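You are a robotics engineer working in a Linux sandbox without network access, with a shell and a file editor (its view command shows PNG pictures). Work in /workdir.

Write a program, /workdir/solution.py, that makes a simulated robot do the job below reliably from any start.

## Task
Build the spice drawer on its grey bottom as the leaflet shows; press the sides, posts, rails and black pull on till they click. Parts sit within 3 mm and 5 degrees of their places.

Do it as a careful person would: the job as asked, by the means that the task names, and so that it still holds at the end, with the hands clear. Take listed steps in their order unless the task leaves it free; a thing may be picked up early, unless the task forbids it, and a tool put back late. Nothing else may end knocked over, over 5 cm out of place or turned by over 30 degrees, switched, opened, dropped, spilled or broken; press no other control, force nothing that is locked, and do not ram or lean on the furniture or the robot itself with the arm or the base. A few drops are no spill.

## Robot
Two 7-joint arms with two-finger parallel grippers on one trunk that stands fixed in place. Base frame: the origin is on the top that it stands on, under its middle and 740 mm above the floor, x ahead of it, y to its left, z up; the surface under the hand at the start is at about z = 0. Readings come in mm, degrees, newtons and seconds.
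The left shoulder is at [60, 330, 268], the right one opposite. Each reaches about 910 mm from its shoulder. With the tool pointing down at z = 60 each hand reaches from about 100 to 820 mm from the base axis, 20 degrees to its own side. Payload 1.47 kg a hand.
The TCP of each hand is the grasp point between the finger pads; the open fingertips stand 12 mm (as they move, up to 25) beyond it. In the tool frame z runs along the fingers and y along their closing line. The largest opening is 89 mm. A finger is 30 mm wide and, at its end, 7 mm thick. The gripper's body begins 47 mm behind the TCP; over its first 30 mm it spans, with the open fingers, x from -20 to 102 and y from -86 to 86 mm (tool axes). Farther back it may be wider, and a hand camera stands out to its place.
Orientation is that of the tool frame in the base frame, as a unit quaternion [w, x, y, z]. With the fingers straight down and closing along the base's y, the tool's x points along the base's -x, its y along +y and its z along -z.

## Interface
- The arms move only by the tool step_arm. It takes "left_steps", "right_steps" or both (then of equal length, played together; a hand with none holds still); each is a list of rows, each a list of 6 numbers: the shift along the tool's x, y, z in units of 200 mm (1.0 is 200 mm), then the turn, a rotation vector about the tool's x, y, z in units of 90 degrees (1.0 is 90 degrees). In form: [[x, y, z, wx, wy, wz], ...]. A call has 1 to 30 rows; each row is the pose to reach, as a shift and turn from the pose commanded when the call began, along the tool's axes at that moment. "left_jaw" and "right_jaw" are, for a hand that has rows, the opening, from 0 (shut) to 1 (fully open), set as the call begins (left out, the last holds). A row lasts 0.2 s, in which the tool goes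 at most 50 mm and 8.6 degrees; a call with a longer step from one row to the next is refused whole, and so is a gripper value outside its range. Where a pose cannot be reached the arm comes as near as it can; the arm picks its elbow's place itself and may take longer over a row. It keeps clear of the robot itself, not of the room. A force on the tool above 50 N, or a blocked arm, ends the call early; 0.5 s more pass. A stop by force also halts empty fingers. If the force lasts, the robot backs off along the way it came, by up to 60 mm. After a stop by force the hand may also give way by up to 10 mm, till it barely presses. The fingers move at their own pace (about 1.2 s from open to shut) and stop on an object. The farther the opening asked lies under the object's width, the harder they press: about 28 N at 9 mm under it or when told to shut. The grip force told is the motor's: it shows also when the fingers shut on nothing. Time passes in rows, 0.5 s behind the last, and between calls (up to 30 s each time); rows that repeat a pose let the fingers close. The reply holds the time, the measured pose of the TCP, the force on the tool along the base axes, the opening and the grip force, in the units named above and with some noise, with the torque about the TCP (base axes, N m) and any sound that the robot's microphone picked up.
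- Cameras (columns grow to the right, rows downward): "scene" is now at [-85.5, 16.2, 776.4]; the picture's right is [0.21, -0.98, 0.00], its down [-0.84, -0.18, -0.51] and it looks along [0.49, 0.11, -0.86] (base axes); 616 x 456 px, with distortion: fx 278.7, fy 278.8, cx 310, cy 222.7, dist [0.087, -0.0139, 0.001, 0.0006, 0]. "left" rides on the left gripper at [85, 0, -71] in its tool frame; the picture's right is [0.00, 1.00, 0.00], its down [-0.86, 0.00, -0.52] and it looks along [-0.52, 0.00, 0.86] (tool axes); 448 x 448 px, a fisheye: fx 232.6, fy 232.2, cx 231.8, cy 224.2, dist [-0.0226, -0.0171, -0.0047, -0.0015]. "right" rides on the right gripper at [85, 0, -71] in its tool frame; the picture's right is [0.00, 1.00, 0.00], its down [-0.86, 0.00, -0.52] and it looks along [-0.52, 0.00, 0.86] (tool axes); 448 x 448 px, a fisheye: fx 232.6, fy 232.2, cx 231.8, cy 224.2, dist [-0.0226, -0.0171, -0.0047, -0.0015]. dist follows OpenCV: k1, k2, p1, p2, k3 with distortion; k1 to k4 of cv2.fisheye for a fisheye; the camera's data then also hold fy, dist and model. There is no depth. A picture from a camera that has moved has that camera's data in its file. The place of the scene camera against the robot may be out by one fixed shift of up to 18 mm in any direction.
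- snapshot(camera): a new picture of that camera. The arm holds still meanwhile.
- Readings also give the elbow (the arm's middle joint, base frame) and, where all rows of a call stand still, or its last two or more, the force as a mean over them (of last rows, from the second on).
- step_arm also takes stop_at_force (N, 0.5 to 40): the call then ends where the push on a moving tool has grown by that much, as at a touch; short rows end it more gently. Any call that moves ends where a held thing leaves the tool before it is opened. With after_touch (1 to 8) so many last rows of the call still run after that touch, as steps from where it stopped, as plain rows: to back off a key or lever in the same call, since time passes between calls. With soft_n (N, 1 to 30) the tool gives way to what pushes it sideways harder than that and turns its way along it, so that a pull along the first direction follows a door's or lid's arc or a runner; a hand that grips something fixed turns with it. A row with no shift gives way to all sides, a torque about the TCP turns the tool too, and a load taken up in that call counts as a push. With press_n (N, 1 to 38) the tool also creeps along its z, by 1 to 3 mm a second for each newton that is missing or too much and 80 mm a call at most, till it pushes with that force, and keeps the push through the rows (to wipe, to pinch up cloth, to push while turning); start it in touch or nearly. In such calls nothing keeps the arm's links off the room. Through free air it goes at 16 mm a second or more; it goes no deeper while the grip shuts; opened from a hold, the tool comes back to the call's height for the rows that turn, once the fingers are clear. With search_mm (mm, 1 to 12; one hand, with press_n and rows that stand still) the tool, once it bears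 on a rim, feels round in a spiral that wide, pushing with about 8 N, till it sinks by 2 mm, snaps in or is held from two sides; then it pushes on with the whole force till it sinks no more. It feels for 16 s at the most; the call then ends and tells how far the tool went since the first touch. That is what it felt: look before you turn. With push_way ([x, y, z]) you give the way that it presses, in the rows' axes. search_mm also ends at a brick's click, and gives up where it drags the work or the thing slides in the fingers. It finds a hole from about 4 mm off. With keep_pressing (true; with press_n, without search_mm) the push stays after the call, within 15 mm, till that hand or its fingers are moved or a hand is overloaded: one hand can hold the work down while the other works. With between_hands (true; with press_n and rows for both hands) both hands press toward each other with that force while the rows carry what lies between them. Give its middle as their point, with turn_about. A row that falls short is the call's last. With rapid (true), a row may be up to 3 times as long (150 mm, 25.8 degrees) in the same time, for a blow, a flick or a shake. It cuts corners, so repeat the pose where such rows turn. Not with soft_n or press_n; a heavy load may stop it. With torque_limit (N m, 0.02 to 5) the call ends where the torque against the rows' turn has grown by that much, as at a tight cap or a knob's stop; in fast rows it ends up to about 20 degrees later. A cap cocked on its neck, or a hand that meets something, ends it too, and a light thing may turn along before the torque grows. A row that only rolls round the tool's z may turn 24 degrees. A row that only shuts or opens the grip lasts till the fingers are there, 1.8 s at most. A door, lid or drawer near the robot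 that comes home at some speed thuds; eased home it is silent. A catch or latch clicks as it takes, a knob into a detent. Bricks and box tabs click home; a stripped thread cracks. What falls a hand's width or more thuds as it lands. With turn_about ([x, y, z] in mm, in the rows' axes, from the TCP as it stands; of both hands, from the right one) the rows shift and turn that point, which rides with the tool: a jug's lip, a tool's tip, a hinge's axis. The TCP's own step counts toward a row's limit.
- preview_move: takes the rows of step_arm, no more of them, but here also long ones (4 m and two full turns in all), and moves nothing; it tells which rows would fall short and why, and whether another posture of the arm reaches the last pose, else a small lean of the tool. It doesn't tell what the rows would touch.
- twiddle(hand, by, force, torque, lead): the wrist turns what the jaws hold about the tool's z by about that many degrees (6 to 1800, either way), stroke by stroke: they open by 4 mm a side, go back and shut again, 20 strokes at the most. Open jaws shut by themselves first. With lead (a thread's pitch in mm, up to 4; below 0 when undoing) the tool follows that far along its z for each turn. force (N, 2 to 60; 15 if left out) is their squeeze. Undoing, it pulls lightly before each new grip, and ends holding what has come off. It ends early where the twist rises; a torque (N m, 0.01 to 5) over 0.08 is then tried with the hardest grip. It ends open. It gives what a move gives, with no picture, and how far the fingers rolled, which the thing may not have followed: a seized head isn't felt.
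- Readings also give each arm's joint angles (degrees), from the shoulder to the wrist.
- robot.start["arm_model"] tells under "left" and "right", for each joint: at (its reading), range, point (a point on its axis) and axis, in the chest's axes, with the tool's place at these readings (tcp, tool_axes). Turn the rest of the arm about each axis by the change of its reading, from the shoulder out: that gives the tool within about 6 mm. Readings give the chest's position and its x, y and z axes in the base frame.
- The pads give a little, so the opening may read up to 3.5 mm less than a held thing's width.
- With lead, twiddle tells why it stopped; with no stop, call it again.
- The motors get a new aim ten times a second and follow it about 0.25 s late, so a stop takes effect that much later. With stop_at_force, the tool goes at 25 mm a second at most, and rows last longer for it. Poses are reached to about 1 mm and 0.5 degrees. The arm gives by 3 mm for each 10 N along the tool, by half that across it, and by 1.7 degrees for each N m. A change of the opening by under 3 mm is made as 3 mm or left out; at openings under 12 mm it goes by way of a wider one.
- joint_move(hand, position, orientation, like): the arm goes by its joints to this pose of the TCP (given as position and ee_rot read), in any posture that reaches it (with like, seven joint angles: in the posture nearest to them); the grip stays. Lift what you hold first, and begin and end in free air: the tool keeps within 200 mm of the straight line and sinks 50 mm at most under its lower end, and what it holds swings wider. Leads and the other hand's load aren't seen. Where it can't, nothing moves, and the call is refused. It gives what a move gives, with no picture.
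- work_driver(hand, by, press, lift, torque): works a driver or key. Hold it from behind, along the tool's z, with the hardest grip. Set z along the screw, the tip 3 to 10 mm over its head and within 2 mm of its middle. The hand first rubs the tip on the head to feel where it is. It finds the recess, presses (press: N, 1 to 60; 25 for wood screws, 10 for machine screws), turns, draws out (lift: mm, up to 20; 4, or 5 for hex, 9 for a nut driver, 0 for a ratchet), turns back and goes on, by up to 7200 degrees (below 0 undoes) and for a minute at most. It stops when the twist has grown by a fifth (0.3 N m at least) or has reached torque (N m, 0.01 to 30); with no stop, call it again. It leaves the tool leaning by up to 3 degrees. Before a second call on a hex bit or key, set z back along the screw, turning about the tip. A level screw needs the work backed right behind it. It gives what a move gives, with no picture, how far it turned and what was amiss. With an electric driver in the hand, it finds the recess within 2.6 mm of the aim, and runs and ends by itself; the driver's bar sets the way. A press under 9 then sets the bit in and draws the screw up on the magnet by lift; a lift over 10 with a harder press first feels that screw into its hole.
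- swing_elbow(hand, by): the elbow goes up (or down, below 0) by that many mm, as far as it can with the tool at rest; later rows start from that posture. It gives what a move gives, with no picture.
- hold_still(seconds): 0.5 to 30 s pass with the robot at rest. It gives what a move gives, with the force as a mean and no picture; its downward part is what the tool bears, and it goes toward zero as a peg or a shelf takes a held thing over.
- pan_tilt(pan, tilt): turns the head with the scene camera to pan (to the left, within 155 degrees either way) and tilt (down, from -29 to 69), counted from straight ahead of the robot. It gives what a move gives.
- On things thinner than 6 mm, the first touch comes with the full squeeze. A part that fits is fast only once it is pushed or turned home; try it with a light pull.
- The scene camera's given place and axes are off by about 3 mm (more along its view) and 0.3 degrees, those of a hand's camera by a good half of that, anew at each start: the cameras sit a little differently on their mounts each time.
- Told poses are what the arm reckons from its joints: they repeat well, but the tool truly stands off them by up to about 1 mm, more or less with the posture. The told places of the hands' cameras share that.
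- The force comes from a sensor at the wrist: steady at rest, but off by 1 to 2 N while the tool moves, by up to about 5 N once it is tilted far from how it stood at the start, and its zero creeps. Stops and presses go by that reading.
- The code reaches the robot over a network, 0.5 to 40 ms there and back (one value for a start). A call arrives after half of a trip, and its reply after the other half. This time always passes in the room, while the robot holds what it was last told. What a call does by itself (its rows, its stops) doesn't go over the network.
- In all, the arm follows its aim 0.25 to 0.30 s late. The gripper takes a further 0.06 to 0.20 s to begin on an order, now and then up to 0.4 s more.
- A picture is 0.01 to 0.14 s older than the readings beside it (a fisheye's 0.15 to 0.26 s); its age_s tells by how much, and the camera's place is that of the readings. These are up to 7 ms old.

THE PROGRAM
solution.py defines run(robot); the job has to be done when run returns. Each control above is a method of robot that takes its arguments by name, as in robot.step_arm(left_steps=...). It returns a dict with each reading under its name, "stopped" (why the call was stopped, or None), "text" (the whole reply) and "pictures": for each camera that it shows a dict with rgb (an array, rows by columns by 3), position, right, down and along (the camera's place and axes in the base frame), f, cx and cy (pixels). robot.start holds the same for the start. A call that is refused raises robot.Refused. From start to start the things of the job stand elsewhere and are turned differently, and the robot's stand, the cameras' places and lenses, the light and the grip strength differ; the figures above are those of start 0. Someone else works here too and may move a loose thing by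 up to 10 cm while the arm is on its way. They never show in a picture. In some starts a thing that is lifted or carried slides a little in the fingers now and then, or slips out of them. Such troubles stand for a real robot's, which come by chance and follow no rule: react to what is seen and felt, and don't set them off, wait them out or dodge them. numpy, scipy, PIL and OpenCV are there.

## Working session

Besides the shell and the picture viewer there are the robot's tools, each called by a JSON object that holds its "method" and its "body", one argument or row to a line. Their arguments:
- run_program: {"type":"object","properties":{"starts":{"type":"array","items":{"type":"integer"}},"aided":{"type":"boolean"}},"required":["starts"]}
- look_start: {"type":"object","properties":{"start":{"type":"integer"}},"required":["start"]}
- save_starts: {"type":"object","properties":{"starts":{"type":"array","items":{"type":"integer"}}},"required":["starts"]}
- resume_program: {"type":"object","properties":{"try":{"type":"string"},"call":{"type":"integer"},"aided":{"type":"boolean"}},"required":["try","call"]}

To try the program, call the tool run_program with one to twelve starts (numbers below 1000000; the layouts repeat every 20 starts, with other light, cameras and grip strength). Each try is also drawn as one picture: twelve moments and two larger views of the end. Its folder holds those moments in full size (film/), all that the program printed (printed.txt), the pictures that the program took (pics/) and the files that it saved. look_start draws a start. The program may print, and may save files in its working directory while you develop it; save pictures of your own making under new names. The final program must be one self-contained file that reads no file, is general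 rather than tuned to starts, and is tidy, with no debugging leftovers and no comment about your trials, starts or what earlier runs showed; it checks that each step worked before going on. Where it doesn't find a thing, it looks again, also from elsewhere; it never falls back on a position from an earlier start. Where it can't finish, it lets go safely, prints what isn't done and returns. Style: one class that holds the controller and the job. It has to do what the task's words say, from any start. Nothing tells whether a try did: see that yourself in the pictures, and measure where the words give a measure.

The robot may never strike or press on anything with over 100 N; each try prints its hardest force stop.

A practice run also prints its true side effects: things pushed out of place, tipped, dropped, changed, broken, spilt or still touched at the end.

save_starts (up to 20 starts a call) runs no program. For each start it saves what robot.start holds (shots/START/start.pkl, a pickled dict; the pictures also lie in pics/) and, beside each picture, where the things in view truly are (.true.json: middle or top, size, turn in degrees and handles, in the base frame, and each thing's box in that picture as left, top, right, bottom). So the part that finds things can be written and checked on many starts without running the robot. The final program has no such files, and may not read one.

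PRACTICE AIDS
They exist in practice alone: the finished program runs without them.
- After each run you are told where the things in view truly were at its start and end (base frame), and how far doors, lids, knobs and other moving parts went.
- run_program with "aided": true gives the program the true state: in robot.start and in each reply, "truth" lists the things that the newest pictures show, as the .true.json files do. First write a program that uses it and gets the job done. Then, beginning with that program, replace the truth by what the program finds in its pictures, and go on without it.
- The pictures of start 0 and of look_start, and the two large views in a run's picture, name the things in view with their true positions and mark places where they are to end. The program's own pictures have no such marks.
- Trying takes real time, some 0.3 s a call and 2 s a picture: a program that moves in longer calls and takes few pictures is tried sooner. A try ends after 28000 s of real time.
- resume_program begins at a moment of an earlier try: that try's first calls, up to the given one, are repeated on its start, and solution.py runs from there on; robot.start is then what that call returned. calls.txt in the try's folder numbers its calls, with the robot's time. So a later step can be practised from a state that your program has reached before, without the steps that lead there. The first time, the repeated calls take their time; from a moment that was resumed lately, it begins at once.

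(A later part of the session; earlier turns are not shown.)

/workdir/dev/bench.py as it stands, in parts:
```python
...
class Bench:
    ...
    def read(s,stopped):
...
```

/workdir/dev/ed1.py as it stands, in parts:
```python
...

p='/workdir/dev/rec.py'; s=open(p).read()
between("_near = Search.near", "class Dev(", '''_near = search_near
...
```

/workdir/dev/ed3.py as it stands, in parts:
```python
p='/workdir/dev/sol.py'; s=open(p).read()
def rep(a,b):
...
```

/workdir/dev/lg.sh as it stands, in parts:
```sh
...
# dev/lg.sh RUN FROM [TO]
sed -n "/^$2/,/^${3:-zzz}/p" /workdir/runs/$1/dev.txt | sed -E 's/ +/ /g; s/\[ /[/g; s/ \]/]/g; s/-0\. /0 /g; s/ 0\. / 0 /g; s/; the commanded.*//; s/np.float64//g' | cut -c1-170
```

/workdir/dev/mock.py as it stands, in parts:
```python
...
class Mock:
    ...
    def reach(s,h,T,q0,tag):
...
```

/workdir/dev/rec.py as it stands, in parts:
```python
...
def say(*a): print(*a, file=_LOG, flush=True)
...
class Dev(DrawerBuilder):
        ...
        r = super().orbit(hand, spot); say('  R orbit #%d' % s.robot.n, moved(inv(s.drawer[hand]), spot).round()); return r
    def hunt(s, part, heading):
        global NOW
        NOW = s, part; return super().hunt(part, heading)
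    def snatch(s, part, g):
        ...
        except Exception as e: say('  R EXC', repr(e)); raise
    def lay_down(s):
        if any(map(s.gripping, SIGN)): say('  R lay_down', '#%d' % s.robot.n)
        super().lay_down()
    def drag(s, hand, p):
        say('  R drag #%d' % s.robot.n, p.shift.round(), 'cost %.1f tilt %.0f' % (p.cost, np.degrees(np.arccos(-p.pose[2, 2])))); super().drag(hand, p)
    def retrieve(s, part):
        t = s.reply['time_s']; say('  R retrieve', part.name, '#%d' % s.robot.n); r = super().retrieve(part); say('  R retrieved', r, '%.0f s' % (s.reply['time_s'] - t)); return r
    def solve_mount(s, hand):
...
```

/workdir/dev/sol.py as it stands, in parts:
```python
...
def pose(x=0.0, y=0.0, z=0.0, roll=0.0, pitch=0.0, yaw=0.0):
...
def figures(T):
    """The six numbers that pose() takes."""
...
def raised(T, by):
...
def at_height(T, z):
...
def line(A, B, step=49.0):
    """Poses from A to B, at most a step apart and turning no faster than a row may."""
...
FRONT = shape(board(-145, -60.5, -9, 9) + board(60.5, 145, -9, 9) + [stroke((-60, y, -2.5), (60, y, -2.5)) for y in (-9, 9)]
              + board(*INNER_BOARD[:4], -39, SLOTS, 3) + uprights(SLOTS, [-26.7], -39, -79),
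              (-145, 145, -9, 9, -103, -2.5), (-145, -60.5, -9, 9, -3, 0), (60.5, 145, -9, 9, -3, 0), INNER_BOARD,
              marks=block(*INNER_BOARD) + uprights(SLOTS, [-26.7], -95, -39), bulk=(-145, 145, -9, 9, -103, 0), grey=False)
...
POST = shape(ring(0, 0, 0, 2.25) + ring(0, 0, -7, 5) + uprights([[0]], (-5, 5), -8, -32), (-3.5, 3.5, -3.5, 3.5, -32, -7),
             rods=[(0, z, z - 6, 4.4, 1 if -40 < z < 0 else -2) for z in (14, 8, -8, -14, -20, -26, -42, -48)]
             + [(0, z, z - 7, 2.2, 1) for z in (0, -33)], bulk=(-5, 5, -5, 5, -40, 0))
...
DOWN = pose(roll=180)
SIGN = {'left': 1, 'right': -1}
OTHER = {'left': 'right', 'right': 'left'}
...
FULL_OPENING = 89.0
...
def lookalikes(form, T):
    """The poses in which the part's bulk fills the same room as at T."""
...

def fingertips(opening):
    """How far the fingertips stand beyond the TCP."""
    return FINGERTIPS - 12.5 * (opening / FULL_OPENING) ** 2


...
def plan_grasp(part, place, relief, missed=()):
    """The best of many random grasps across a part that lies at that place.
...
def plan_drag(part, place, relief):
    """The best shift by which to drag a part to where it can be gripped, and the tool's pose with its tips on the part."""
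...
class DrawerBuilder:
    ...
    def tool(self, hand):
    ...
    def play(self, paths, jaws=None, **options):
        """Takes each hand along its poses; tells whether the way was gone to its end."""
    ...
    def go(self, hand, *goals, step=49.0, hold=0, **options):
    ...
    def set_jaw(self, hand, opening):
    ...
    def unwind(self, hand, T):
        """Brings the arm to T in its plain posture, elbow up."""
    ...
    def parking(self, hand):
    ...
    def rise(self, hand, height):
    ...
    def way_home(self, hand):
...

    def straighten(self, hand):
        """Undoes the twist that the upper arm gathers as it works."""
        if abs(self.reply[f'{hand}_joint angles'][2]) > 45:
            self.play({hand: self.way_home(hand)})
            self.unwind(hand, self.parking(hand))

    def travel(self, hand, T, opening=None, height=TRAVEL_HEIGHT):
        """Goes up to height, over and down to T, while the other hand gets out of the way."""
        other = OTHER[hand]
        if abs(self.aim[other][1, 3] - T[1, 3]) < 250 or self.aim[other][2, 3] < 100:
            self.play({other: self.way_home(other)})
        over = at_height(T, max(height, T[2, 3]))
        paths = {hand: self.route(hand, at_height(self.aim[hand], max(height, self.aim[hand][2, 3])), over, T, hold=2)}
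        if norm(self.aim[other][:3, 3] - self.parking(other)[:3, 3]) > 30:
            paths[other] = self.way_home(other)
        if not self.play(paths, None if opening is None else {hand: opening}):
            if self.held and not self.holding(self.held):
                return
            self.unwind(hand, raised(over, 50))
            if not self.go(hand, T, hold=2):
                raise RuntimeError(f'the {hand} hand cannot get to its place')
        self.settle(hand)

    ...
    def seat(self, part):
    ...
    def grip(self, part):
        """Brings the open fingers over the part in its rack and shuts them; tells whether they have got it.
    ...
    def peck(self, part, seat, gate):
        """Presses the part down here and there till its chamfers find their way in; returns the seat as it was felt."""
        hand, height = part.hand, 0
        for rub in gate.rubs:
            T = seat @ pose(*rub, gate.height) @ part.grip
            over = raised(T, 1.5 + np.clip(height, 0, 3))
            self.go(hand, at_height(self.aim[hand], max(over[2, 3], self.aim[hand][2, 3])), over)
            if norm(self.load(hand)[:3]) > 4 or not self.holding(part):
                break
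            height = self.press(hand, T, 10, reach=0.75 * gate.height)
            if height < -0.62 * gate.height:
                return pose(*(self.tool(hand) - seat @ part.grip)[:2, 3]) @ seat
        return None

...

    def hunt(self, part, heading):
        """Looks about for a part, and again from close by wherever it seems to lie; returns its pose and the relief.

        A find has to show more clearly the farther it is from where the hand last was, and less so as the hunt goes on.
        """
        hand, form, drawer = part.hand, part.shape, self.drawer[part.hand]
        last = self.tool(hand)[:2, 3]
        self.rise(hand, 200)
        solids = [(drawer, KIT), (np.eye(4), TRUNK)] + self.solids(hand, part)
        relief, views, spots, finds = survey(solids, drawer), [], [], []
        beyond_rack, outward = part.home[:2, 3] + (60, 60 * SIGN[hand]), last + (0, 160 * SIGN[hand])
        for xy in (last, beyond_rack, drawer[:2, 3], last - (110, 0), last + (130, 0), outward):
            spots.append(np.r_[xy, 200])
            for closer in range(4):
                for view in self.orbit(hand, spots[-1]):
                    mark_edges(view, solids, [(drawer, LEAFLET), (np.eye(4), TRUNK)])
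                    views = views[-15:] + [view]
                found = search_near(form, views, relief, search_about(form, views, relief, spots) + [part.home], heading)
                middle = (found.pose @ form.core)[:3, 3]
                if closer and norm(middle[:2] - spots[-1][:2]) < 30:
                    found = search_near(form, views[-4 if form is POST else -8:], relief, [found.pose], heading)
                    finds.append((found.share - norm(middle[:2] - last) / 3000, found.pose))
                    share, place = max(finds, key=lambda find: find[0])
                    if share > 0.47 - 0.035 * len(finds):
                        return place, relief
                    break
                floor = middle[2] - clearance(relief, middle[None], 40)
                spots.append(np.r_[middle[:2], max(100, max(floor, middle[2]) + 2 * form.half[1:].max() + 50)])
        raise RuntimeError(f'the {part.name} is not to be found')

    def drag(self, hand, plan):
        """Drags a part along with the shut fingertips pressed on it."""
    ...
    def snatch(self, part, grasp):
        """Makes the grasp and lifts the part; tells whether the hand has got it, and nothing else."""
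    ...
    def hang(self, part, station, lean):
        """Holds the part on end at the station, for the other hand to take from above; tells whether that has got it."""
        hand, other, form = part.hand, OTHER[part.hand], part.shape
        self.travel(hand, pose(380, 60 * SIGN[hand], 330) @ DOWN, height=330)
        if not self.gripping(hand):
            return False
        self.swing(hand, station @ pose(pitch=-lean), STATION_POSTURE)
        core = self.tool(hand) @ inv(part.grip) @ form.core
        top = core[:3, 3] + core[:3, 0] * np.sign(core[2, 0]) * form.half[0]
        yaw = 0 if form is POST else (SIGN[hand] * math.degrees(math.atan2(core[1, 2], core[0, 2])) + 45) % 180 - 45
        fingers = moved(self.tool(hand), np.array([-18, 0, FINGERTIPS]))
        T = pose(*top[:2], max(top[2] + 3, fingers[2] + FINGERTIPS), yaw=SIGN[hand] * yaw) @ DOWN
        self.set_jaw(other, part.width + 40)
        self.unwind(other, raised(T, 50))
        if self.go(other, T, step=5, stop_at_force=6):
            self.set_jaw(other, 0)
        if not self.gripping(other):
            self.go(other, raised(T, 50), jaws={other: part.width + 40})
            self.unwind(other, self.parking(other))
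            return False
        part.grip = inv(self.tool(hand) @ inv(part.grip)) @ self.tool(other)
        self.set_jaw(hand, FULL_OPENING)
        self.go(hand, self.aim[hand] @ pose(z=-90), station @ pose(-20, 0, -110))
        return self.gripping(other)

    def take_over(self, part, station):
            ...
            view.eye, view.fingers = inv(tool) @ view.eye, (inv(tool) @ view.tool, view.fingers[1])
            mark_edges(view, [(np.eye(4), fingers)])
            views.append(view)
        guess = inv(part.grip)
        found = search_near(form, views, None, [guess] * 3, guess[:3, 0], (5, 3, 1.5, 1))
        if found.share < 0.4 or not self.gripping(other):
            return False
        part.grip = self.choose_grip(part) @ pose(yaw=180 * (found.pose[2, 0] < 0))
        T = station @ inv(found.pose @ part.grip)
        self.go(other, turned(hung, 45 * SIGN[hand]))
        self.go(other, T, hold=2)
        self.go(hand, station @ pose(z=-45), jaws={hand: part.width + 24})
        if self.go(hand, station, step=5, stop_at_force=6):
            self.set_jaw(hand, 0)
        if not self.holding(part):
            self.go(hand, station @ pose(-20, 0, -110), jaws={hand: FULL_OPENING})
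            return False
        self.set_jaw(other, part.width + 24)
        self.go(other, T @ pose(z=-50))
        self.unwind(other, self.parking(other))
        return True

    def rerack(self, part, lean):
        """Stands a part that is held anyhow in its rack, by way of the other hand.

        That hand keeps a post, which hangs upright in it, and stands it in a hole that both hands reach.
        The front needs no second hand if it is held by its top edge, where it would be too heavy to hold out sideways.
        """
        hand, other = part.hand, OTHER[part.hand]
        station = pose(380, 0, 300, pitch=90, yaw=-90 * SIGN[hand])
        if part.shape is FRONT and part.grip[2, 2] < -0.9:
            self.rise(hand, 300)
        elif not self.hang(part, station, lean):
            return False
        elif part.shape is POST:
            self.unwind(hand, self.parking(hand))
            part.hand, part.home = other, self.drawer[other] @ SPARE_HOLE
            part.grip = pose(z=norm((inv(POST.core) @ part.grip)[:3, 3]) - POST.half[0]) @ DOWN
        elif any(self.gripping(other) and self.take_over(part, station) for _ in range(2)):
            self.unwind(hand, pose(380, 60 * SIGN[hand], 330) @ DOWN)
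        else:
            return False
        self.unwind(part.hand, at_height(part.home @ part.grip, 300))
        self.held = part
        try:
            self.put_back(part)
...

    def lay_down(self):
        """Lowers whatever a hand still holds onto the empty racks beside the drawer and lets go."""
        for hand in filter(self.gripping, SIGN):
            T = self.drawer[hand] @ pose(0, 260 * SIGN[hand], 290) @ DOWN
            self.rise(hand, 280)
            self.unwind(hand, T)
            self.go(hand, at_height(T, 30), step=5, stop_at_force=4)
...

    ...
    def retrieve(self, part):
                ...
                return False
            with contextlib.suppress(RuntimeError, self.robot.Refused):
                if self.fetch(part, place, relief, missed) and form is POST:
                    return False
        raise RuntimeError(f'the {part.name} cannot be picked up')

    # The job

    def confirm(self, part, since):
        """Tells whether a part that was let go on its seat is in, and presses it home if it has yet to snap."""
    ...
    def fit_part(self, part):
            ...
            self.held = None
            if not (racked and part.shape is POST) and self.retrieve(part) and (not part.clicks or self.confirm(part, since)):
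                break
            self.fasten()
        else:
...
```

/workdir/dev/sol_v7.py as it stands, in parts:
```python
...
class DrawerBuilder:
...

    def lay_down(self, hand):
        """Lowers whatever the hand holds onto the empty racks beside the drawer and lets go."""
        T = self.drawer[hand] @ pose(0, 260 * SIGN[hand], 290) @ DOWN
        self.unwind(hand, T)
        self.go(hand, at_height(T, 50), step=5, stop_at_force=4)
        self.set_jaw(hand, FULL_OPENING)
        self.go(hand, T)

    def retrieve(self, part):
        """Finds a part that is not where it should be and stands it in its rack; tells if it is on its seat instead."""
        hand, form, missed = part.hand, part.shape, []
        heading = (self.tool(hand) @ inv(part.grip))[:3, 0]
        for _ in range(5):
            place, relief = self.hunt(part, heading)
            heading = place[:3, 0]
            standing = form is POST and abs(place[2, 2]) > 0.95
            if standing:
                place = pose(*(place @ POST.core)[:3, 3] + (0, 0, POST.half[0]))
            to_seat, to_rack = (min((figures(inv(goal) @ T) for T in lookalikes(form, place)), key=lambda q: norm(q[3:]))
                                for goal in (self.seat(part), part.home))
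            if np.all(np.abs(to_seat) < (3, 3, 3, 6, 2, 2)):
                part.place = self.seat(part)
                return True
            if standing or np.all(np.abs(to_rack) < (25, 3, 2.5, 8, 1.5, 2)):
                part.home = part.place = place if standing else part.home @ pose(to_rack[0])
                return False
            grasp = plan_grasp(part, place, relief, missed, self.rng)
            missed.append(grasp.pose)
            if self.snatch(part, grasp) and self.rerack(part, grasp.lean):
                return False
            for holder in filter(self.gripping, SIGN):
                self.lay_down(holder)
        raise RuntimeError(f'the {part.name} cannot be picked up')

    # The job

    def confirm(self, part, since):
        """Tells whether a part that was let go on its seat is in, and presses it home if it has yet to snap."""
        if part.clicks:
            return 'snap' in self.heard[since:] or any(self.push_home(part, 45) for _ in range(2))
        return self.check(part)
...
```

View /workdir/v/a.png

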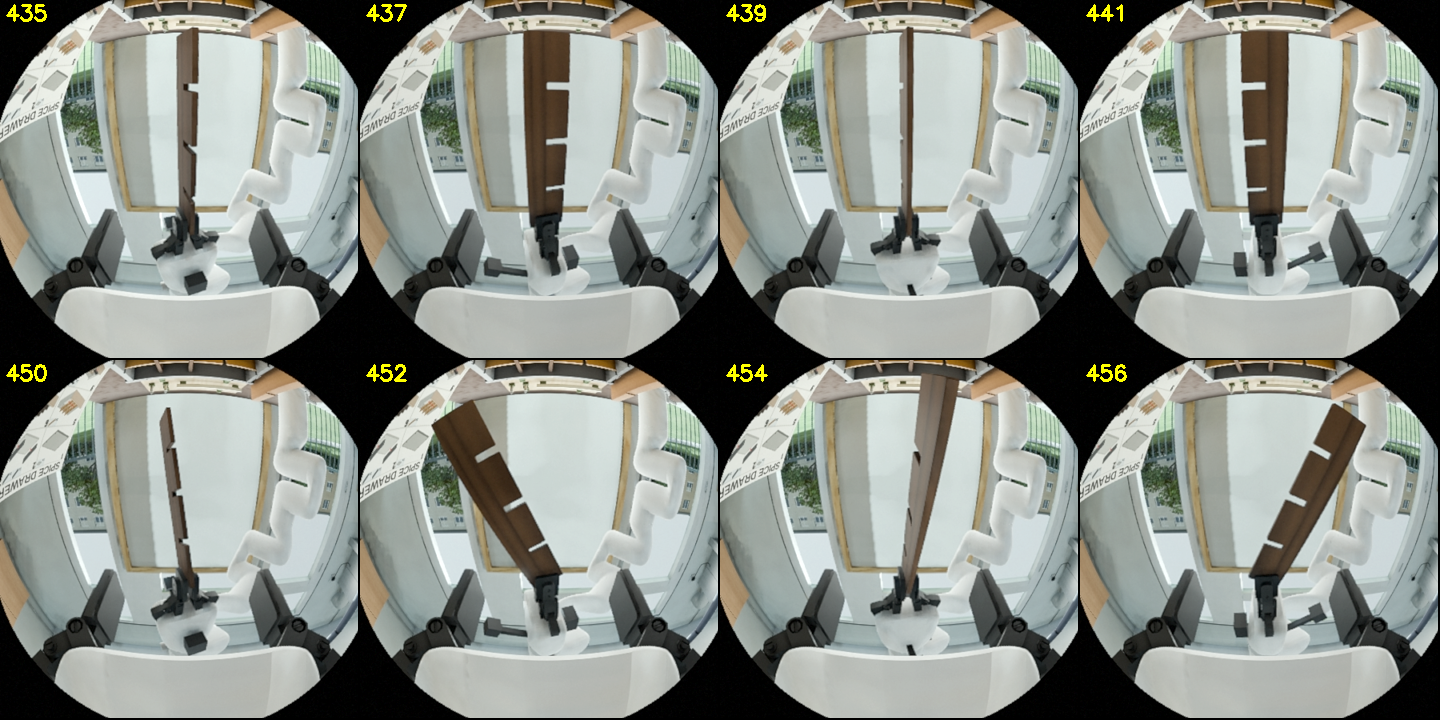

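```bash
cd /workdir; python dev/calls.py 039_start74 81 132 | grep -v snap$ | cut -c1-150; sed -n '/^pull/,$p' runs/039_start68/dev.txt | grep -v "R orbit\|R   found" | sed -E 's/ +/ /g; s/\[ /[/g; s/ \]/]/g' | cut -c1-110 | awk '/press/ {p=$0; n++; next} {if (n) print p, "("n")"; n=0; print}' | head -60
```

```text
81 step_ r 5  [302.6 -21.6 167.3] F [ 0.1 -0.5  0.1] w 0.0 22.9  
82 step_ r 5 jaw 36 [299.1 -21.5 158.2] F [ 0.1 -0.4  0.4] w 35.9 0.0  
83 step_ r 15  [300.7 -20.9  92.6] F [ 0.6 -0.3  0.6] w 35.9 0.1  
84 step_ r 1 jaw 0 [300.9 -21.1  92.5] F [0.1 0.  0.6] w 14.0 27.8  
85 step_ r 13  [300.5 -21.5 152. ] F [ 0.4 -0.1 -3.1] w 14.0 27.7  
86 step_ r 9  [302.7 -22.8 327.3] F [ 0.5 -0.3  0.4] w 0.0 22.8 stopped in row 5 (right hand): the held thing left the tool; thud
87 joint r 0  [380.1 -60.5 380. ] F [ 0.4 -0.4  0.8] w 0.0 22.7  
88 step_ r 4  [380.1 -60.8 329.8] F [ 0.3 -0.2  0.4] w 0.0 22.4  
89 step_ r 1  [380.1 -60.8 330. ] F [ 0.3 -0.3  0.6] w 0.0 22.3  
90 step_ r 7 jaw 0 [379.8 -60.5 199.8] F [ 0.5 -0.2  0.6] w 0.0 23.0  
91 step_ r 7  [380.4 -60.6 199.9] F [ 0.3 -0.1  0.5] w 0.0 22.8  
93 step_ r 6  [380.4 -60.8 200.6] F [ 0.6 -0.5  0.5] w 0.0 23.1  
95 step_ r 6  [380.2 -60.7 199.8] F [ 0.1 -0.4  0.5] w 0.0 22.8  
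97 step_ r 6  [380.1 -60.6 199.7] F [ 0.5 -0.2  0.6] w 0.0 22.5  
99 step_ r 5  [380.  -60.4 199.4] F [ 0.5 -0.4  0.4] w 0.0 22.6  
100 step_ r 6 jaw 0 [302.7 -21.8 167.3] F [ 0.4 -0.4  0.9] w 0.0 22.8  
101 step_ r 7  [303.  -21.9 167.1] F [ 0.4 -0.5  0.7] w 0.0 22.7  
103 step_ r 6  [302.7 -21.4 167. ] F [ 0.4 -0.4  0.7] w 0.0 23.2  
105 step_ r 6  [302.9 -20.9 166.8] F [ 0.4 -0.5  0.5] w 0.0 22.3  
107 step_ r 6  [302.9 -21.4 166.7] F [ 0.3 -0.3  0.5] w 0.0 22.4  
109 step_ r 5  [303.  -21.3 167.3] F [ 0.3 -0.1  0.8] w 0.0 23.3  
110 step_ r 5 jaw 35 [276.1 -21.7 156.5] F [ 0.1 -0.5  0.5] w 34.8 0.0  
111 step_ r 14  [277.4 -21.6  92.8] F [ 0.3 -0.2  0.6] w 34.8 0.0  
112 step_ r 1 jaw 0 [277.2 -21.7  92.7] F [ 0.2 -0.5  0.6] w 14.0 28.0  
113 step_ r 13  [277.2 -21.1 152.6] F [ 0.3 -0.3 -2.9] w 14.0 27.8  
114 step_ r 10  [380.2 -59.4 330.2] F [ 0.2 -0.3 -2.8] w 14.0 27.7  
115 joint r 0  [380.5  -0.2 299.4] F [ 1.4 -0.3 -4.6] w 14.0 27.8  
116 step_ l 1 jaw 54 [341.2 549.6 280.6] F [-0.4  0.1  0.5] w 53.6 0.0  
117 joint l 0  [380.4  32.3 459.5] F [-0.3  0.3  0.5] w 53.6 0.1  
118 step_ l 10  [380.7  32.9 409.6] F [-0.3  0.5  0.2] w 54.1 0.1  
119 step_ l 1 jaw 0 [380.8  32.9 409.3] F [-0.1  0.2  0.3] w 14.0 27.9  
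120 step_ r 1 jaw 89 [380.2  -0.4 300.1] F [ 1.6 -0.4 -0.9] w 88.4 0.0  
121 step_ r 3  [ 380.2 -110.5  319. ] F [ 1.6 -0.2 -0.9] w 88.4 0.0  
122 step_ l 6  [380.4  -0.8 430.2] F [ 0.  -0.1 -3.4] w 14.0 27.8  
123 step_ l 8  [380.2  -0.4 430.3] F [-0.4  0.3  0.3] w 0.0 18.9 stopped in row 8 (left hand): the held thing left the tool;  thud
125 step_ l 13  [380.5  -0.3 429.8] F [-0.4 -0.1  0.4] w 0.0 22.6  
127 step_ l 6  [380.   -0.2 429.8] F [-0.3 -0.3  0. ] w 0.0 22.0  
129 step_ l 6  [379.7   0.1 430.1] F [-0.4 -0.1  0. ] w 0.0 22.8  
131 step_ r 1  [ 380.4 -110.3  319.4] F [ 1.7 -0.2 -1. ] w 88.4 0.1  
132 step_ l 22  [358.7 284.7 352.9] F [-0.3 -0.1  0.2] w 0.0 22.4  
pull 828.4 #696
 straightened [-17. -37. -0. 141. -0. 76. -17.]
 fit locate [0.81 -0.46 -0.21 0. 0. -0.36] 0.70 32
 TRUE oak drawer front [-0.6 -2.9 -92.8] tilt 1
 fit see_drawer [1.13 -0.56 -1.7 -0.04 -0.01 -0.19] 0.81 396
 fit see_drawer [0.14 0.24 0.01 -0. 0. -0.02] 0.63 29
 #715 insert err [-0.37 -0.06 0.2 -0.1 0.03 0.03] [-0.1 -0.1 0.6]
 #721 press [0.1 0.9 -7.] [-1.2 1.7 6.4] (5)
 heard pop 859.7
 #801 press [0.8 -0.9 -8.7] [-0.1 -1.5 9.5] (62)
 felt None grip [9.82 0. 5.71 -0. 8. -0.]
 TRUE oak drawer front [-1.9 -3.1 -92.3] tilt 1
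 fit see_drawer [0.28 0.67 -1.84 -0.06 0.03 -0.22] 0.81 391
 fit see_drawer [0.11 0.17 -0.01 0. 0. 0.01] 0.65 38
 #815 insert err [-0.67 -0.31 -0.44 -0.02 -0.05 0.12] [-0.4 0. 0.2]
 felt None grip [9.82 0. 5.71 -0. 8. -0.]
 SET DOWN #817
 #827 insert err [0.27 0.47 1.3 -0.15 0.02 -0.08] [-0.3 -0.3 2.7]
 #828 insert err [0.05 0.28 -0.01 -0.03 0.15 -0.09] [-0.2 0. 0.]
 SLID by touch 4.8 #828
 #834 press [-0.3 -0.2 -10.2] [0.1 -0.5 0.1] (5)
 STOP stopped in row 2 (right hand): the force on the tool changed by as much as was asked; the commanded pose
 R retrieve pull #837
 R retrieved False 34 s
FASTEN 7 1001.7 #858
 push_home left side (14,) 0
 #863 press [-0.4 -0.1 -4.8] [-0.5 0.3 9.8] (4)
 heard snap 1036.2
 #864 press [-0.3 -0.1 -4.9] [-2.7 0.3 14.4] (1)
 heard pop 1038.3
 #871 press [0.2 0.2 -4.8] [0.3 -0.9 5.6] (4)
 heard snap 1045.1
 #872 press [0.2 0.2 -4.8] [-0.3 1.1 12.4] (1)
 fastened True 8
 fit locate [0.44 0.36 -0.1 0. 0. -0.3] 0.71 32
 TRUE oak drawer front [-0.7 -4. -91.9] tilt 1
 fit see_drawer [-0.36 -0.39 -1.71 -0.08 0.02 -0.01] 0.81 391
 fit see_drawer [-0.15 0.05 -0. 0. 0. -0.] 0.79 38
 #891 insert err [-0.58 -0.08 -0.53 -0.19 0.11 0.07] [-0.1 0. 0.3]
 heard pop 1067.3
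 #955 press [-0.8 -1. -8.6] [-3.4 -3.9 10.5] (49)
 felt None grip [9.7 0. 5.71 -0. 8. -0.]
 TRUE oak drawer front [-1.7 -3.5 -92.1] tilt 1
 fit see_drawer [0.23 0.34 -2.11 -0.06 0.04 -0.01] 0.81 392
 fit see_drawer [0.01 0.09 -0. 0. 0. 0.] 0.69 40
 #969 insert err [-0.34 -0.02 0.55 -0.12 0.19 -0.01] [-0.5 0.4 0.8]
 #1014 press [-0.2 -0.8 -3.7] [0.3 -0.6 -0.4] (34)
 heard pop 1181.0
 #1047 press [0.5 -0.6 -6.2] [0.7 -2.4 9.4] (25)
 felt None grip [9.7 0. 5.71 -0. 8. -0.]
 SET DOWN #1050
 SLID by touch 7.3 #1060
 #1066 press [-0. -0.7 -10.4] [-0.1 -0.4 0.1] (5)
 STOP stopped in row 2 (right hand): the force on the tool changed by as much as was asked; the commanded pose
 R retrieve pull #1069
 R retrieved False 100 s
FASTEN 6 1333.6 #1110
 push_home left side (14,) 0
 #1115 press [0.1 0.8 -4.9] [-2.4 1.7 10.] (4)
 heard snap 1371.8
```

```bash
cd /workdir; sed -n '/^pull/,$p' runs/039_start68/dev.txt | sed -E 's/ +/ /g; s/\[ /[/g; s/ \]/]/g' | grep -E "press|felt" | awk '/felt/ {print "\n" $0; next} {printf "%s%s,%s,%s|%s,%s,%s ", "", $3,$4,$5,$6,$7,$8}' | tr -d '[]' | cut -c1-1700 | sed -n '1p;2p;9,12p'; echo; for r in runs/039_* runs/038_*; do echo -n "$(basename $r): "; sed -n '/^pull/,/felt/p' $r/dev.txt | grep press | sed -E 's/ +/ /g; s/\[ /[/g; s/ \]/]/g' | awk '{printf "%s/%s ", $5, $8}' | tr -d '[]' | cut -c1-170; echo; done | grep -v '^$'
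```

```text
-0.1,0.2,-1.3|-0.4,-0.2,-0.3 0.1,0.3,-4.|-0.4,-0.1,-0.5 -0.1,0.5,-5.|-0.7,0.,0.6 -0.,1.1,-5.8|-0.6,-0.1,4.4 0.1,0.9,-7.|-1.2,1.7,6.4 -0.2,0.8,-8.6|0.3,2.6,7.1 -0.2,0.7,-8.6|-2.2,-0.4,10.7 -0.,-0.2,-1.7|-0.1,-0.1,-0.5 0.1,0.5,-4.1|-0.2,0.1,-0.4 -0.,0.5,-5.8|-0.1,-0.3,-0.5 -0.,-0.1,-7.5|-0.5,-0.9,-0.3 -0.,-0.1,-7.7|-1.6,-3.2,4.4 -0.,-0.1,-7.9|-1.2,-1.1,8.9 -0.,-0.1,-7.9|-1.5,-1.3,9. -0.1,0.6,-1.5|-0.2,-0.2,-0.5 0.2,0.5,-4.3|-0.2,0.1,-0.7 0.1,0.7,-5.6|-0.2,0.,-0.6 0.1,0.7,-7.9|-0.1,0.,0.7 0.2,0.6,-8.|-1.6,0.,3.9 0.2,0.4,-8.1|-1.5,-0.7,9.2 -0.,0.3,-1.9|0.2,-0.3,-0.6 -0.4,0.3,-4.2|0.1,0.,-0.6 0.2,-0.1,-5.9|-0.1,0.,-0.3 -0.1,0.1,-7.8|-0.4,-0.1,0.5 -0.,0.3,-8.|-0.9,-0.5,4. -0.,0.3,-8.7|-1.1,0.1,9.1 -0.,0.4,-1.7|-0.1,-0.2,-0.7 -0.,0.4,-4.3|-0.1,-0.1,-0.4 -0.1,0.3,-6.|0.3,0.1,-0.4 -0.1,0.4,-7.9|0.1,0.3,-0.2 0.3,0.7,-8.7|-0.5,-1.5,3.2 0.3,0.2,-8.3|-1.1,-0.2,9.5 -0.2,0.6,-1.2|0.,-0.1,-0.3 0.1,-0.1,-4.4|-0.4,0.,-0.4 -0.,0.1,-5.9|-0.1,-0.2,-0.5 0.2,0.4,-8.2|-0.4,-0.1,1.3 -0.2,0.3,-8.4|-0.1,1.5,4.9 -0.2,0.3,-8.8|-0.8,0.4,8.9 -0.,0.3,-8.8|-0.8,0.1,9.6 -0.5,0.4,-1.2|-1.2,0.1,-0.2 -0.7,0.3,-3.6|-1.,-0.3,0. -0.9,0.2,-6.|-1.3,0.4,-0.3 -0.3,0.2,-8.2|-1.3,-0.7,0.8 -0.7,0.2,-8.4|-2.,-1.7,4.5 -1.1,0.2,-8.6|-2.1,-0.9,8.9 -1.1,0.2,-8.8|-2.4,0.5,10.2 -0.2,0.1,-2.3|-1.4,0.,-0.5 -0.2,0.2,-3.5|-1.4,0.5,-0.2 -0.6,0.4,-5.9|-1.,0.,-0.4 -0.9,0.3,-8.|-0.3,0.,-0.3 -0.9,0.6,-8.2|-1.6,-1.5,4.4 -0.9,0.3,-8.3|-2.1,0.9,8.7 -0.9,0.3,-8.3|-2.2,0.7,8.9 -0.9,0.3,-8.4|-2.5,-1.7,11.4 -0.,0.5,-1.7|-0.4,-0.5,-0.8 -0.1,0.4,-4.5|-0.3,-0.2,-0.7 -0.1,0.2,-5.6|-0.4,0.1,-0.3 -0.,0.5,-8.2|-0.2,-0.3,0.4 0.3,0.4,-8.4|-1.,0.2,3.8 0.2,0.2,-8.5|0.3,0.5,8.5 0.4,0.2,-8.7|-1.4,-1.5,10.8 0.7,-0.5,-1.1|2.4,0.2,0.3 0.6,-0.2,-3.5|2.5,0.4
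 felt None grip 9.82 0. 5.71 -0. 8. -0.
-0.7,-0.5,-1.7|0.2,-0.2,0.2 -0.5,-0.5,-4.|-0.4,-1.7,0.2 -0.1,-0.6,-6.4|0.2,-0.8,0.1 -0.3,-0.7,-7.6|-0.3,-0.2,0.3 -0.,-0.7,-10.4|-0.1,-0.4,0.1 -0.1,0.1,-2.|-0.2,0.3,0.6 -0.4,0.9,-4.|-0.6,-0.3,0.4 0.,0.8,-4.5|-1.2,-0.2,3.3 0.1,0.8,-4.9|-2.4,1.7,10. 0.4,0.8,-4.8|-3.,0.1,13.6 0.3,-0.1,-1.8|-0.4,-0.4,0.8 0.5,-0.9,-4.4|-0.2,-0.1,0.8 0.5,-0.9,-4.4|-1.6,-1.4,4.5 0.4,-1.,-4.4|-0.6,-1.7,9.8 0.5,-0.9,-4.4|-2.,-3.2,13.5 -0.3,0.6,-1.4|0.3,-0.2,-0.3 -0.4,0.1,-4.1|0.2,-0.1,-0.2 -0.4,0.4,-5.4|0.4,0.,-0.1 -0.3,0.2,-8.2|0.5,-0.2,0.1 0.2,-0.,-10.|-0.4,0.1,0. -0.1,-1.3,-12.9|-0.9,-4.3,1.6 
 felt 1.32 -0.1 0. 0. 0. 0. grip 10.64 0. 6.09 -0. 8. -0.
-0.1,0.,0.8|0.1,-1.,4. -0.2,0.,0.5|-0.1,-6.1,13.8 -0.2,-0.1,0.4|-0.4,-1.1,14.8 -0.2,-0.1,0.3|-0.2,-2.1,16.5 -0.2,-0.1,0.2|-0.4,-3.3,18.7 -0.2,-0.3,-1.9|0.2,0.,0.2 -0.6,-0.2,-3.9|-0.2,0.2,1. -0.5,-0.1,-4.1|-1.1,-0.4,5.7 -0.5,-0.2,-4.3|-1.1,0.2,10. -0.7,-0.3,-4.2|-0.3,-2.1,15.6 -0.8,-0.3,-4.4|-0.,-3.4,22.4 -0.8,-0.5,-4.5|-0.2,-1.8,26.2 -0.6,-0.8,-5.4|-0.3,-4.2,32.1 0.1,0.2,-1.9|-0.9,0.2,0.7 -0.2,0.6,-4.2|-0.4,-0.1,0.7 0.2,0.3,-4.7|-1.9,0.,4. 0.1,0.3,-4.7|-1.5,0.1,9.6 0.3,0.2,-4.7|-3.9,-1.7,15.9 -0.4,0.8,-1.8|0.2,0.1,0.1 -0.8,0.4,-3.9|0.6,-0.1,0.1 -0.6,0.2,-4.6|-1.3,-0.1,3.2 -0.7,0.2,-4.7|-2.4,-0.7,10.5 -0.7,0.2,-4.7|-2.4,0.2,13.8 -0.1,0.4,-1.8|-0.1,-0.5,0.1 -0.6,0.,-3.9|-0.2,-0.3,0.3 -0.4,0.1,-4.6|-1.7,-0.3,3.6 -0.5,0.1,-4.7|-3.1,-1.,10.3 -0.5,0.1,-4.7|-3.3,-0.1,13.8 0.1,0.1,-1.6|0.1,0.2,0.2 0.2,0.,-3.5|0.,0.2,0.4 -0.1,-0.2,-4.8|1.1,1.2,2.4 -0.2,-0.2,-4.9|-1.7,-0.,10.8 -0.2,-0.2,-4.8|-0.7,0.8,12. 0.3,0.5,-1.9|0.2,0.1,-0. -0.4,-0.2,-3.8|-0.3,-0.1,0.3 -0.2,-0.1,-4.8|-1.9,0.1,3.3 -0.2,-0.1,-4.9|-3.,-0.7,10.2 -0.2,0.,-4.9|-2.1,-1.5,13.2 -0.3,0.5,-1.5|-0.1,-0.2,0.1 0.,0.4,-3.8|-0.2,-0.2,-0.1 0.,0.3,-4.6|1.4,1.3,2.7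 -0.1,0.3,-4.7|-1.6,-0.,10.6 -0.1,0.3,-4.7|-1.6,1.,14. 

039_start66: -1.1/-0.1 -3.6/0.6 -6./0.1 -7.9/0.3 -11./-0.1 -12.7/0.2 
039_start67: -1.6/0. -3.7/1.3 -3.9/5.1 -4./10.5 -1.5/-0.4 -3.3/-0.3 -3.7/4.8 -3.8/7.8 -3.8/12.8 -1.9/-0.2 -2.3/3.2 -3.2/9.3 -1.4/0. -3.6/0.2 -3.8/4. -3.9/10.4 -1.3/0. -4.1/-0.3 -4.6/3
039_start68: -1.3/-0.3 -4./-0.5 -5./0.6 -5.8/4.4 -7./6.4 -8.6/7.1 -8.6/10.7 -1.7/-0.5 -4.1/-0.4 -5.8/-0.5 -7.5/-0.3 -7.7/4.4 -7.9/8.9 -7.9/9. -1.5/-0.5 -4.3/-0.7 -5.6/-0.6 -7.9/0.7 -8
039_start69: -2./0. -4.3/-0.1 -5.3/0. -7.9/-0.1 -9.8/0.2 -12.2/0. 
039_start70: -2./0.1 -3.6/1.1 -7./0.2 -8.8/0.2 -11.1/0.2 -13.1/0.1 
039_start71: 
039_start72: -1.7/0.2 -4.3/0.1 -5.1/0.2 -7.6/0.1 -9.9/0.2 -12.5/0.1 
039_start73: -1.1/0. -1.9/3.8 -6.6/1. -9.3/1. -12.8/0.6 
039_start74: -2./-0.3 -2.3/3.1 -6.9/-0.1 -9.4/0. -11.9/0. 
039_start75: -1./1.3 -3.4/2.9 -3.4/8.3 -3.5/10.5 -1.6/0.6 -2.1/4.6 -7.5/-0.2 -8.9/0.1 -11.1/0.5 
039_start76: -1.5/-0.2 -4.1/0.1 -5.6/0. -8.2/0.1 -10.6/0. -12.2/0.5 
039_start77: -1.4/0.1 -3./1.8 -3./6.3 -3./10.9 -1.7/0.1 -3.2/3. -3.2/7.8 -3.3/10. -0.9/1.8 -1.5/5.3 -1.9/9.4 -1.7/0. -2.9/1.7 -7./0.5 -9./0.2 -11.3/0.2 
038_start117: -1.5/-0.4 -3.6/0.6 -3.6/4.1 -3.6/9.7 -1.3/-0.4 -3.2/-0.2 -4.3/2.1 -9.4/-0.2 -10.6/0.3 
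038_start135: -1.9/-0.2 -3.3/2.3 -7.6/-0. -9.4/0.9 -12.1/0.4 
038_start160: -1.7/0.4 -3.9/0.3 -5.8/0.1 -8.4/0.2 -10.4/0. -12.7/-0.2 
038_start162: -1.6/1. -4.3/0.1 -6./0.3 -8.4/0.2 -11.2/0.1 -12.8/0.4 
038_start172: -1.5/-0.2 -3.1/0.6 -6.1/-0.1 -7.6/-0.1 -10.7/-0.2 -12.4/-0.3 
038_start32: -1./0.1 -1.6/3.6 -2.7/7.2 -2.8/10.5 -1.5/-0.2 -2.6/2.5 -2.6/7.4 -2.6/8.2 -2.6/10.1 -1.7/0.2 -2.6/1.8 -3.3/5.1 -3.9/8.7 -3.9/9.7 -1./0. -2.8/1.5 -2.9/5. -4./7.9 -4.1/9.9 -
038_start48: -1.9/0.1 -3.2/1.2 -6./0.2 -8.2/-0.4 -11.2/0. -12.3/0. 
038_start52: -2.3/-0.2 -3./0.2 -6.2/-0.3 -7.6/-0.3 -10.3/0. -12.6/-0.1 
038_start55: -1.4/-0.1 -3.7/-0.1 -6.6/0.3 -8.9/-0.5 -10.7/-0.1 -12.2/-0.3 
038_start63: -1.4/0. -3.2/0. -5.8/0.1 -7.6/0.2 -9.4/0.2 -12.5/0. 
038_start64: -1.6/-0.1 -2.9/1.4 -3.2/7.6 -7.7/0. -10.3/-0.2 -12.3/0. 
038_start65: -1.7/0.2 -3.6/1.8 -7.3/-0.1 -8.3/0.6 -11.4/0.2 
```

```bash
cd /workdir; cat > dev/pk.sh <<'EOF'
#!/bin/bash
# dev/pk.sh RUN FROM TO: presses in short
sed -n "/^$2/,/^${3:-zzz}/p" /workdir/runs/$1/dev.txt | grep -v "R orbit\|R   found" | sed -E 's/ +/ /g; s/\[ /[/g; s/ \]/]/g; s/; the commanded.*//' | tr -d '[]' | awk '/ press / {z=$5; f=$8; if (n && z > lz + 1) printf " (%s,%s) %s/%s", lx, ly, lz, lf; lx=$3; ly=$4; lz=z; lf=f; n++; next} {if (n) printf " (%s,%s) %s/%s\n", lx, ly, lz, lf; n=0; print substr($0,1,110)}'
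EOF
bash dev/pk.sh 039_start67 "post 2" "post 3"; bash dev/pk.sh 039_start67 "pull" "FASTEN"
```

```text
post 2 432.0 #406
 straightened -17. -36. -1. 140. -0. 76. -18.
 fit locate 1.5 1.45 -0.05 0. 0. 0. 0.54 22
 fit locate 2.65 -1.37 -0.01 0. 0. 0. 0.59 22
 TRUE rail post -4.1 -0.3 -19.7 tilt 1
 fit see_drawer -1.23 1.42 -0.84 -0.02 0. 0.12 0.86 324
 fit see_drawer -0.05 -0.02 -0. -0. 0. 0. 0.69 47
 #427 insert err 0.41 -0.76 -0.31 0.11 -0.11 -0.2 0. -0.3 0.1
 (-0.5,0.7) 0.5/9.1
 felt None grip -0.19 0. 0.11 -0. 0. 0.
 TRUE rail post -3.4 -0.2 -19.8 tilt 0
 fit see_drawer 0.8 -0.38 -0.73 -0.02 0.01 0.02 0.87 330
 fit see_drawer -0.04 -0.31 0.01 -0. 0. 0. 0.75 45
 #524 insert err 0.22 -0.14 0.18 -0. -0.11 0.12 0.2 0.1 -0.2
 (-0.3,0.7) -0.1/9.8
 felt None grip -0.19 0. 0.11 -0. 0. 0.
 SET DOWN #611
 #621 insert err -0.19 0.04 0.4 -0.11 0. 0.03 -0.1 -0. 0.
 (-0.5,0.9) -5.7/1.6
 STOP stopped in row 2 (right hand): the force on the tool changed by as much as was asked
FASTEN 3 643.9 #628
 fastened True 3
 fit locate -4.15 1.26 0.02 -0. 0. -0. 0.74 22
 TRUE rail post 0.5 0.1 -20.1 tilt 0
 fit see_drawer 0.24 0.26 -0.23 -0. 0. 0.03 0.86 317
 fit see_drawer -0.02 -0.19 -0. 0. 0. 0. 0.73 46
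 #645 insert err -0.05 0.06 -0.17 0.11 0. -0.25 -0.1 -0.3 0.2
 (0.6,-0.8) -5.4/1.6
 felt 0.55 -0.83 0. 0. 0. 0. grip -0.34 0. 0.1 -0. 0. 0.
 (-0.3,0.1) 1.2/9.1
 heard snap 668.8
 (0.,0.3) 0.3/18.6
post 3 672.8 #657
pull 838.5 #814
 fit locate -0.95 -0.42 -0.64 0. 0. -0.16 0.81 32
 TRUE oak drawer front -1. -1.7 -92.9 tilt 1
 fit see_drawer -0.89 -1.72 -1.97 -0.1 0.04 -0.03 0.70 420
 fit see_drawer -0.13 0. -0. -0. 0. -0.01 0.41 32
 #831 insert err -0.11 -0.6 0.66 0.08 0.24 -0. 0.1 0.2 0.1
 (-0.1,0.4) -4./10.5
 heard pop 863.0
 (-0.,0.4) -3.8/12.8
 heard pop 870.4
 heard snap 871.3
 (-0.3,-0.6) -3.2/9.3 (-0.5,0.9) -3.9/10.4 (0.8,-0.7) -11.5/1.4
 felt -0.49 0.8 0. 0. 0. 0. grip 10.21 0. 4.14 -0. 0. 0.
 heard pop 886.4
 heard snap 887.3
 (0.2,0.2) -1.2/18.6
FASTEN 7 892.9 #868
```

```bash
cd /workdir; cat > dev/po.py <<'EOF'
import re, glob, sys, numpy as np
rows = []
for d in sorted(sum([glob.glob(f'/workdir/runs/{p}*/dev.txt') for p in sys.argv[1:]], [])):
    t = open(d).read()
    for m in re.finditer(r'^post (\d) .*?\n(.*?)TRUE rail post \[(.*?)\]', t, re.S | re.M):
        fits = re.findall(r'fit locate \[(.*?)\] (\S+)', m[2])
        if 'retrieve' in m[2] or not fits: continue
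        f = max(fits, key=lambda f: float(f[1])); q = np.array(f[0].split(), float); tr = np.array(m[3].split(), float)
        rows.append((int(m[1]), q[0], q[1], float(f[1]), len(fits), tr[0], tr[1]))
r = np.array(rows); print(len(r))
print('in-hand x sd', r[:, 5].std().round(2), ' prior error (q+true) sd', (r[:, 1] + r[:, 5]).std().round(2), 'max', np.abs(r[:, 1] + r[:, 5]).max())
for lo, hi in ((0, .6), (.6, .7), (.7, .8), (.8, 1)):
    k = (r[:, 3] >= lo) & (r[:, 3] < hi); print(lo, hi, k.sum(), 'in-hand', r[k, 5].mean().round(2), r[k, 5].std().round(2), 'prior', (r[k, 1] + r[k, 5]).mean().round(2), (r[k, 1] + r[k, 5]).std().round(2))
print(r[np.abs(r[:, 5]) > 1.7].round(2))
EOF
python dev/po.py 035 036 037 038 039
```

```text
103
in-hand x sd 0.85  prior error (q+true) sd 1.0 max 2.55
0 0.6 3 in-hand -1.37 2.02 prior -1.49 0.23
0.6 0.7 49 in-hand -0.2 0.76 prior 0.23 1.04
0.7 0.8 41 in-hand -0.38 0.75 prior -0.2 0.86
0.8 1 10 in-hand -0.73 0.72 prior -0.26 0.97
[[ 1.    1.27 -0.2   0.68  1.   -2.1  -0.8 ]
 [ 1.    2.14 -0.46  0.7   1.   -1.9  -0.9 ]
 [ 2.    2.65 -1.37  0.59  2.   -4.1  -0.3 ]
 [ 4.    1.01 -0.7   0.83  1.   -2.2  -0.3 ]
 [ 4.   -0.1  -0.73  0.7   1.   -2.   -0.2 ]]
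```

```bash
cd /workdir; cat > dev/ed4.py <<'EOF'
p='/workdir/dev/sol.py'; s=open(p).read()
def rep(a,b):
    global s
    assert s.count(a)==1,(s.count(a),a)
    s=s.replace(a,b)
rep('''def fingertips(opening):''','''def pinched(form, T):
    """The pose nearest to T, in a tool's frame, in which the part lies flat between the pads."""
    core = T @ form.core
    face = core[:3, 1 + np.abs(core[1, 1:3]).argmax()]
    core[:3, :3] = Rotation.from_rotvec(np.cross(face * np.sign(face[1]), (0, 1, 0))).as_matrix() @ core[:3, :3]
    core[1, 3] = 0
    return core @ inv(form.core)


def fingertips(opening):''')
rep("T = station @ inv(found.pose @ part.grip)", "T = station @ inv(pinched(form, found.pose) @ part.grip)")
rep('''            self.go(hand, station @ pose(-20, 0, -110), jaws={hand: FULL_OPENING})
            return False
''','''            self.set_jaw(hand, FULL_OPENING)
            self.go(hand, self.aim[hand] @ pose(z=-45), station @ pose(-20, 0, -110))
            return False
''')
rep('''            self.go(other, raised(T, 50), jaws={other: part.width + 40})
''','''            self.set_jaw(other, part.width + 40)
            self.go(other, raised(T, 50))
''')
rep("if height < -0.62 * gate.height:", "if height < -min(0.62 * gate.height, 6.5):")
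rep('''    def straighten(self, hand):''','''    def park(self, hand):
        """Gets the hand out of the way, by its joints if it cannot get there along a line."""
        if not self.play({hand: self.way_home(hand)}):
            self.unwind(hand, self.parking(hand))

    def straighten(self, hand):''')
rep('''            self.play({other: self.way_home(other)})
        over =''','''            self.park(other)
        over =''')
rep('''                return
            self.unwind(hand, raised(over, 50))
''','''                return
            self.park(other)
            self.unwind(hand, raised(over, 50))
''')
rep('''    def hunt(self, part, heading):
        """Looks about for a part, and again from close by wherever it seems to lie; returns its pose and the relief.

        A find has to show more clearly the farther it is from where the hand last was, and less so as the hunt goes on.
        """
        hand, form, drawer = part.hand, part.shape, self.drawer[part.hand]
        last = self.tool(hand)[:2, 3]
''','''    def hunt(self, part, last, heading, tried):
        """Looks about for a part, and again from close by wherever it seems to lie; returns its pose and the relief.

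        A find has to show more clearly the farther it is from where the part was last held and the more often
        its place has been tried in vain, and less so as the hunt goes on.
        """
        hand, form, drawer = part.hand, part.shape, self.drawer[part.hand]
''')
rep('''                    finds.append((found.share - norm(middle[:2] - last) / 3000, found.pose))
''','''                    doubt = norm(middle[:2] - last) / 3000 + 0.03 * sum(norm(middle - spot) < 35 for spot in tried)
                    finds.append((found.share - doubt, found.pose))
''')
rep('''    def rerack(self, part, lean):
        """Stands a part that is held anyhow in its rack, by way of the other hand.

        That hand keeps a post, which hangs upright in it, and stands it in a hole that both hands reach.
        The front needs no second hand if it is held by its top edge, where it would be too heavy to hold out sideways.
        """''','''    def rerack(self, part, lean, sure):
        """Stands a part that is held anyhow in its rack, by way of the other hand.

        That hand keeps a post, which hangs upright in it, and stands it in a hole that both hands reach.
        No second hand is needed for a part that is held by its top edge, if it is sure which way round it is.
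        """''')
rep("if part.shape is FRONT and part.grip[2, 2] < -0.9:", "if sure and part.grip[2, 2] < -0.9:")
rep("for _ in range(2)):\n            self.unwind(hand, pose(380", "for _ in range(3)):\n            self.unwind(hand, pose(380")
a=s.index("    def lay_down(self):"); b=s.index("    # The job")
s=s[:a]+'''    def lay_down(self, hand):
        """Lowers what the hand holds onto the racks that both hands reach and lets go."""
        drawer = self.drawer[hand]
        T = drawer @ pose(0, -math.copysign(260, drawer[1, 3]), 290) @ DOWN
        self.park(OTHER[hand])
        self.rise(hand, 280)
        self.unwind(hand, T)
        self.go(hand, at_height(T, 30), step=5, stop_at_force=4)
        self.set_jaw(hand, self.reply[f'{hand}_width'] + 25)
        self.go(hand, T)

    def fetch(self, part, place, relief, missed, sure):
        """One try at bringing a part from that place to its rack; tells whether it got there.

        If it lies too close to other things to be gripped well, it is only dragged into the open.
        """
        grasp = plan_grasp(part, place, relief, missed)
        if grasp.cost + 5 * len(missed) > 20:
            detour = plan_drag(part, place, relief)
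            if detour.cost + 5 < grasp.cost:
                self.drag(part.hand, detour)
                return False
        missed.append(grasp.pose)
        return grasp.cost < 50 and self.snatch(part, grasp) and self.rerack(part, grasp.lean, sure)

    def retrieve(self, part, suspect):
        """Looks for a part and works at it till it stands in its rack; tells if it is on its seat instead.

        One that is nearly in its rack is taken to be the right way round, unless it is suspect.
        """
        hand, form, missed, tried = part.hand, part.shape, [], []
        heading = (self.tool(hand) @ inv(part.grip))[:3, 0]
        for _ in range(12):
            last = self.tool(hand)[:2, 3]
            for holder in filter(self.gripping, SIGN):
                self.lay_down(holder)
                last = self.tool(holder)[:2, 3]
            place, relief = self.hunt(part, last, heading, tried)
            heading, middle = place[:3, 0], (place @ form.core)[:3, 3]
            standing = form is POST and abs(place[2, 2]) > 0.95
            if standing:
                place = pose(*middle + (0, 0, POST.half[0]))
            to_seat, to_rack = (min((figures(inv(goal) @ T) for T in lookalikes(form, place)), key=lambda q: norm(q[3:]))
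                                for goal in (self.seat(part), part.home))
            if np.all(np.abs(to_seat) < (3, 3, 3, 6, 2, 2)):
                part.place = self.seat(part)
                return True
            if standing or not suspect and np.all(np.abs(to_rack) < (25, 3, 3, 8, 1.5, 2)):
                part.home = part.place = place if standing else part.home @ pose(to_rack[0])
                return False
            askew = not suspect and np.all(np.abs(to_rack) < (30, 12, 18, 20, 12, 12))
            if askew:
                place = part.home @ pose(*to_rack)
            tried.append(middle)
            with contextlib.suppress(RuntimeError, self.robot.Refused):
                if self.fetch(part, place, relief, missed, askew or form is FRONT):
                    suspect, tried = False, []
                    if form is POST:
                        return False
        raise RuntimeError(f'the {part.name} cannot be picked up')

'''+s[b:]
rep('''            if not (racked and part.shape is POST) and self.retrieve(part) and (not part.clicks or self.confirm(part, since)):
                break
''','''            seated = not (racked and part.shape is POST) and self.retrieve(part, suspect=attempt == 2)
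            if seated and (not part.clicks or self.confirm(part, since)):
                break
''')
rep('''        with contextlib.suppress(RuntimeError, self.robot.Refused):
            self.lay_down()
''','''        for hand in filter(self.gripping, SIGN):
            with contextlib.suppress(RuntimeError, self.robot.Refused):
                self.lay_down(hand)
''')
open(p,'w').write(s)
p='/workdir/dev/rec.py'; s=open(p).read()
rep("def hunt(s, part, heading):", "def hunt(s, part, *a):"); rep("super().hunt(part, heading)", "super().hunt(part, *a)")
rep('''    def lay_down(s):
        if any(map(s.gripping, SIGN)): say('  R lay_down', '#%d' % s.robot.n)
        super().lay_down()''','''    def lay_down(s, hand):
        say('  R lay_down', '#%d' % s.robot.n); super().lay_down(hand)''')
rep("def retrieve(s, part):", "def retrieve(s, part, suspect=False):"); rep("super().retrieve(part)", "super().retrieve(part, suspect)")
open(p,'w').write(s)
EOF
python dev/ed4.py; python dev/lint.py dev/sol.py; grep -n "rerack\|lay_down\|fetch" dev/mock.py
```

```text
unused ['_', '__init__']
undefined set()
lines 1399 longest 130 over 130: 0
58:r.hold={"right":20}; b.set_jaw("right",0); b.lay_down()
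```

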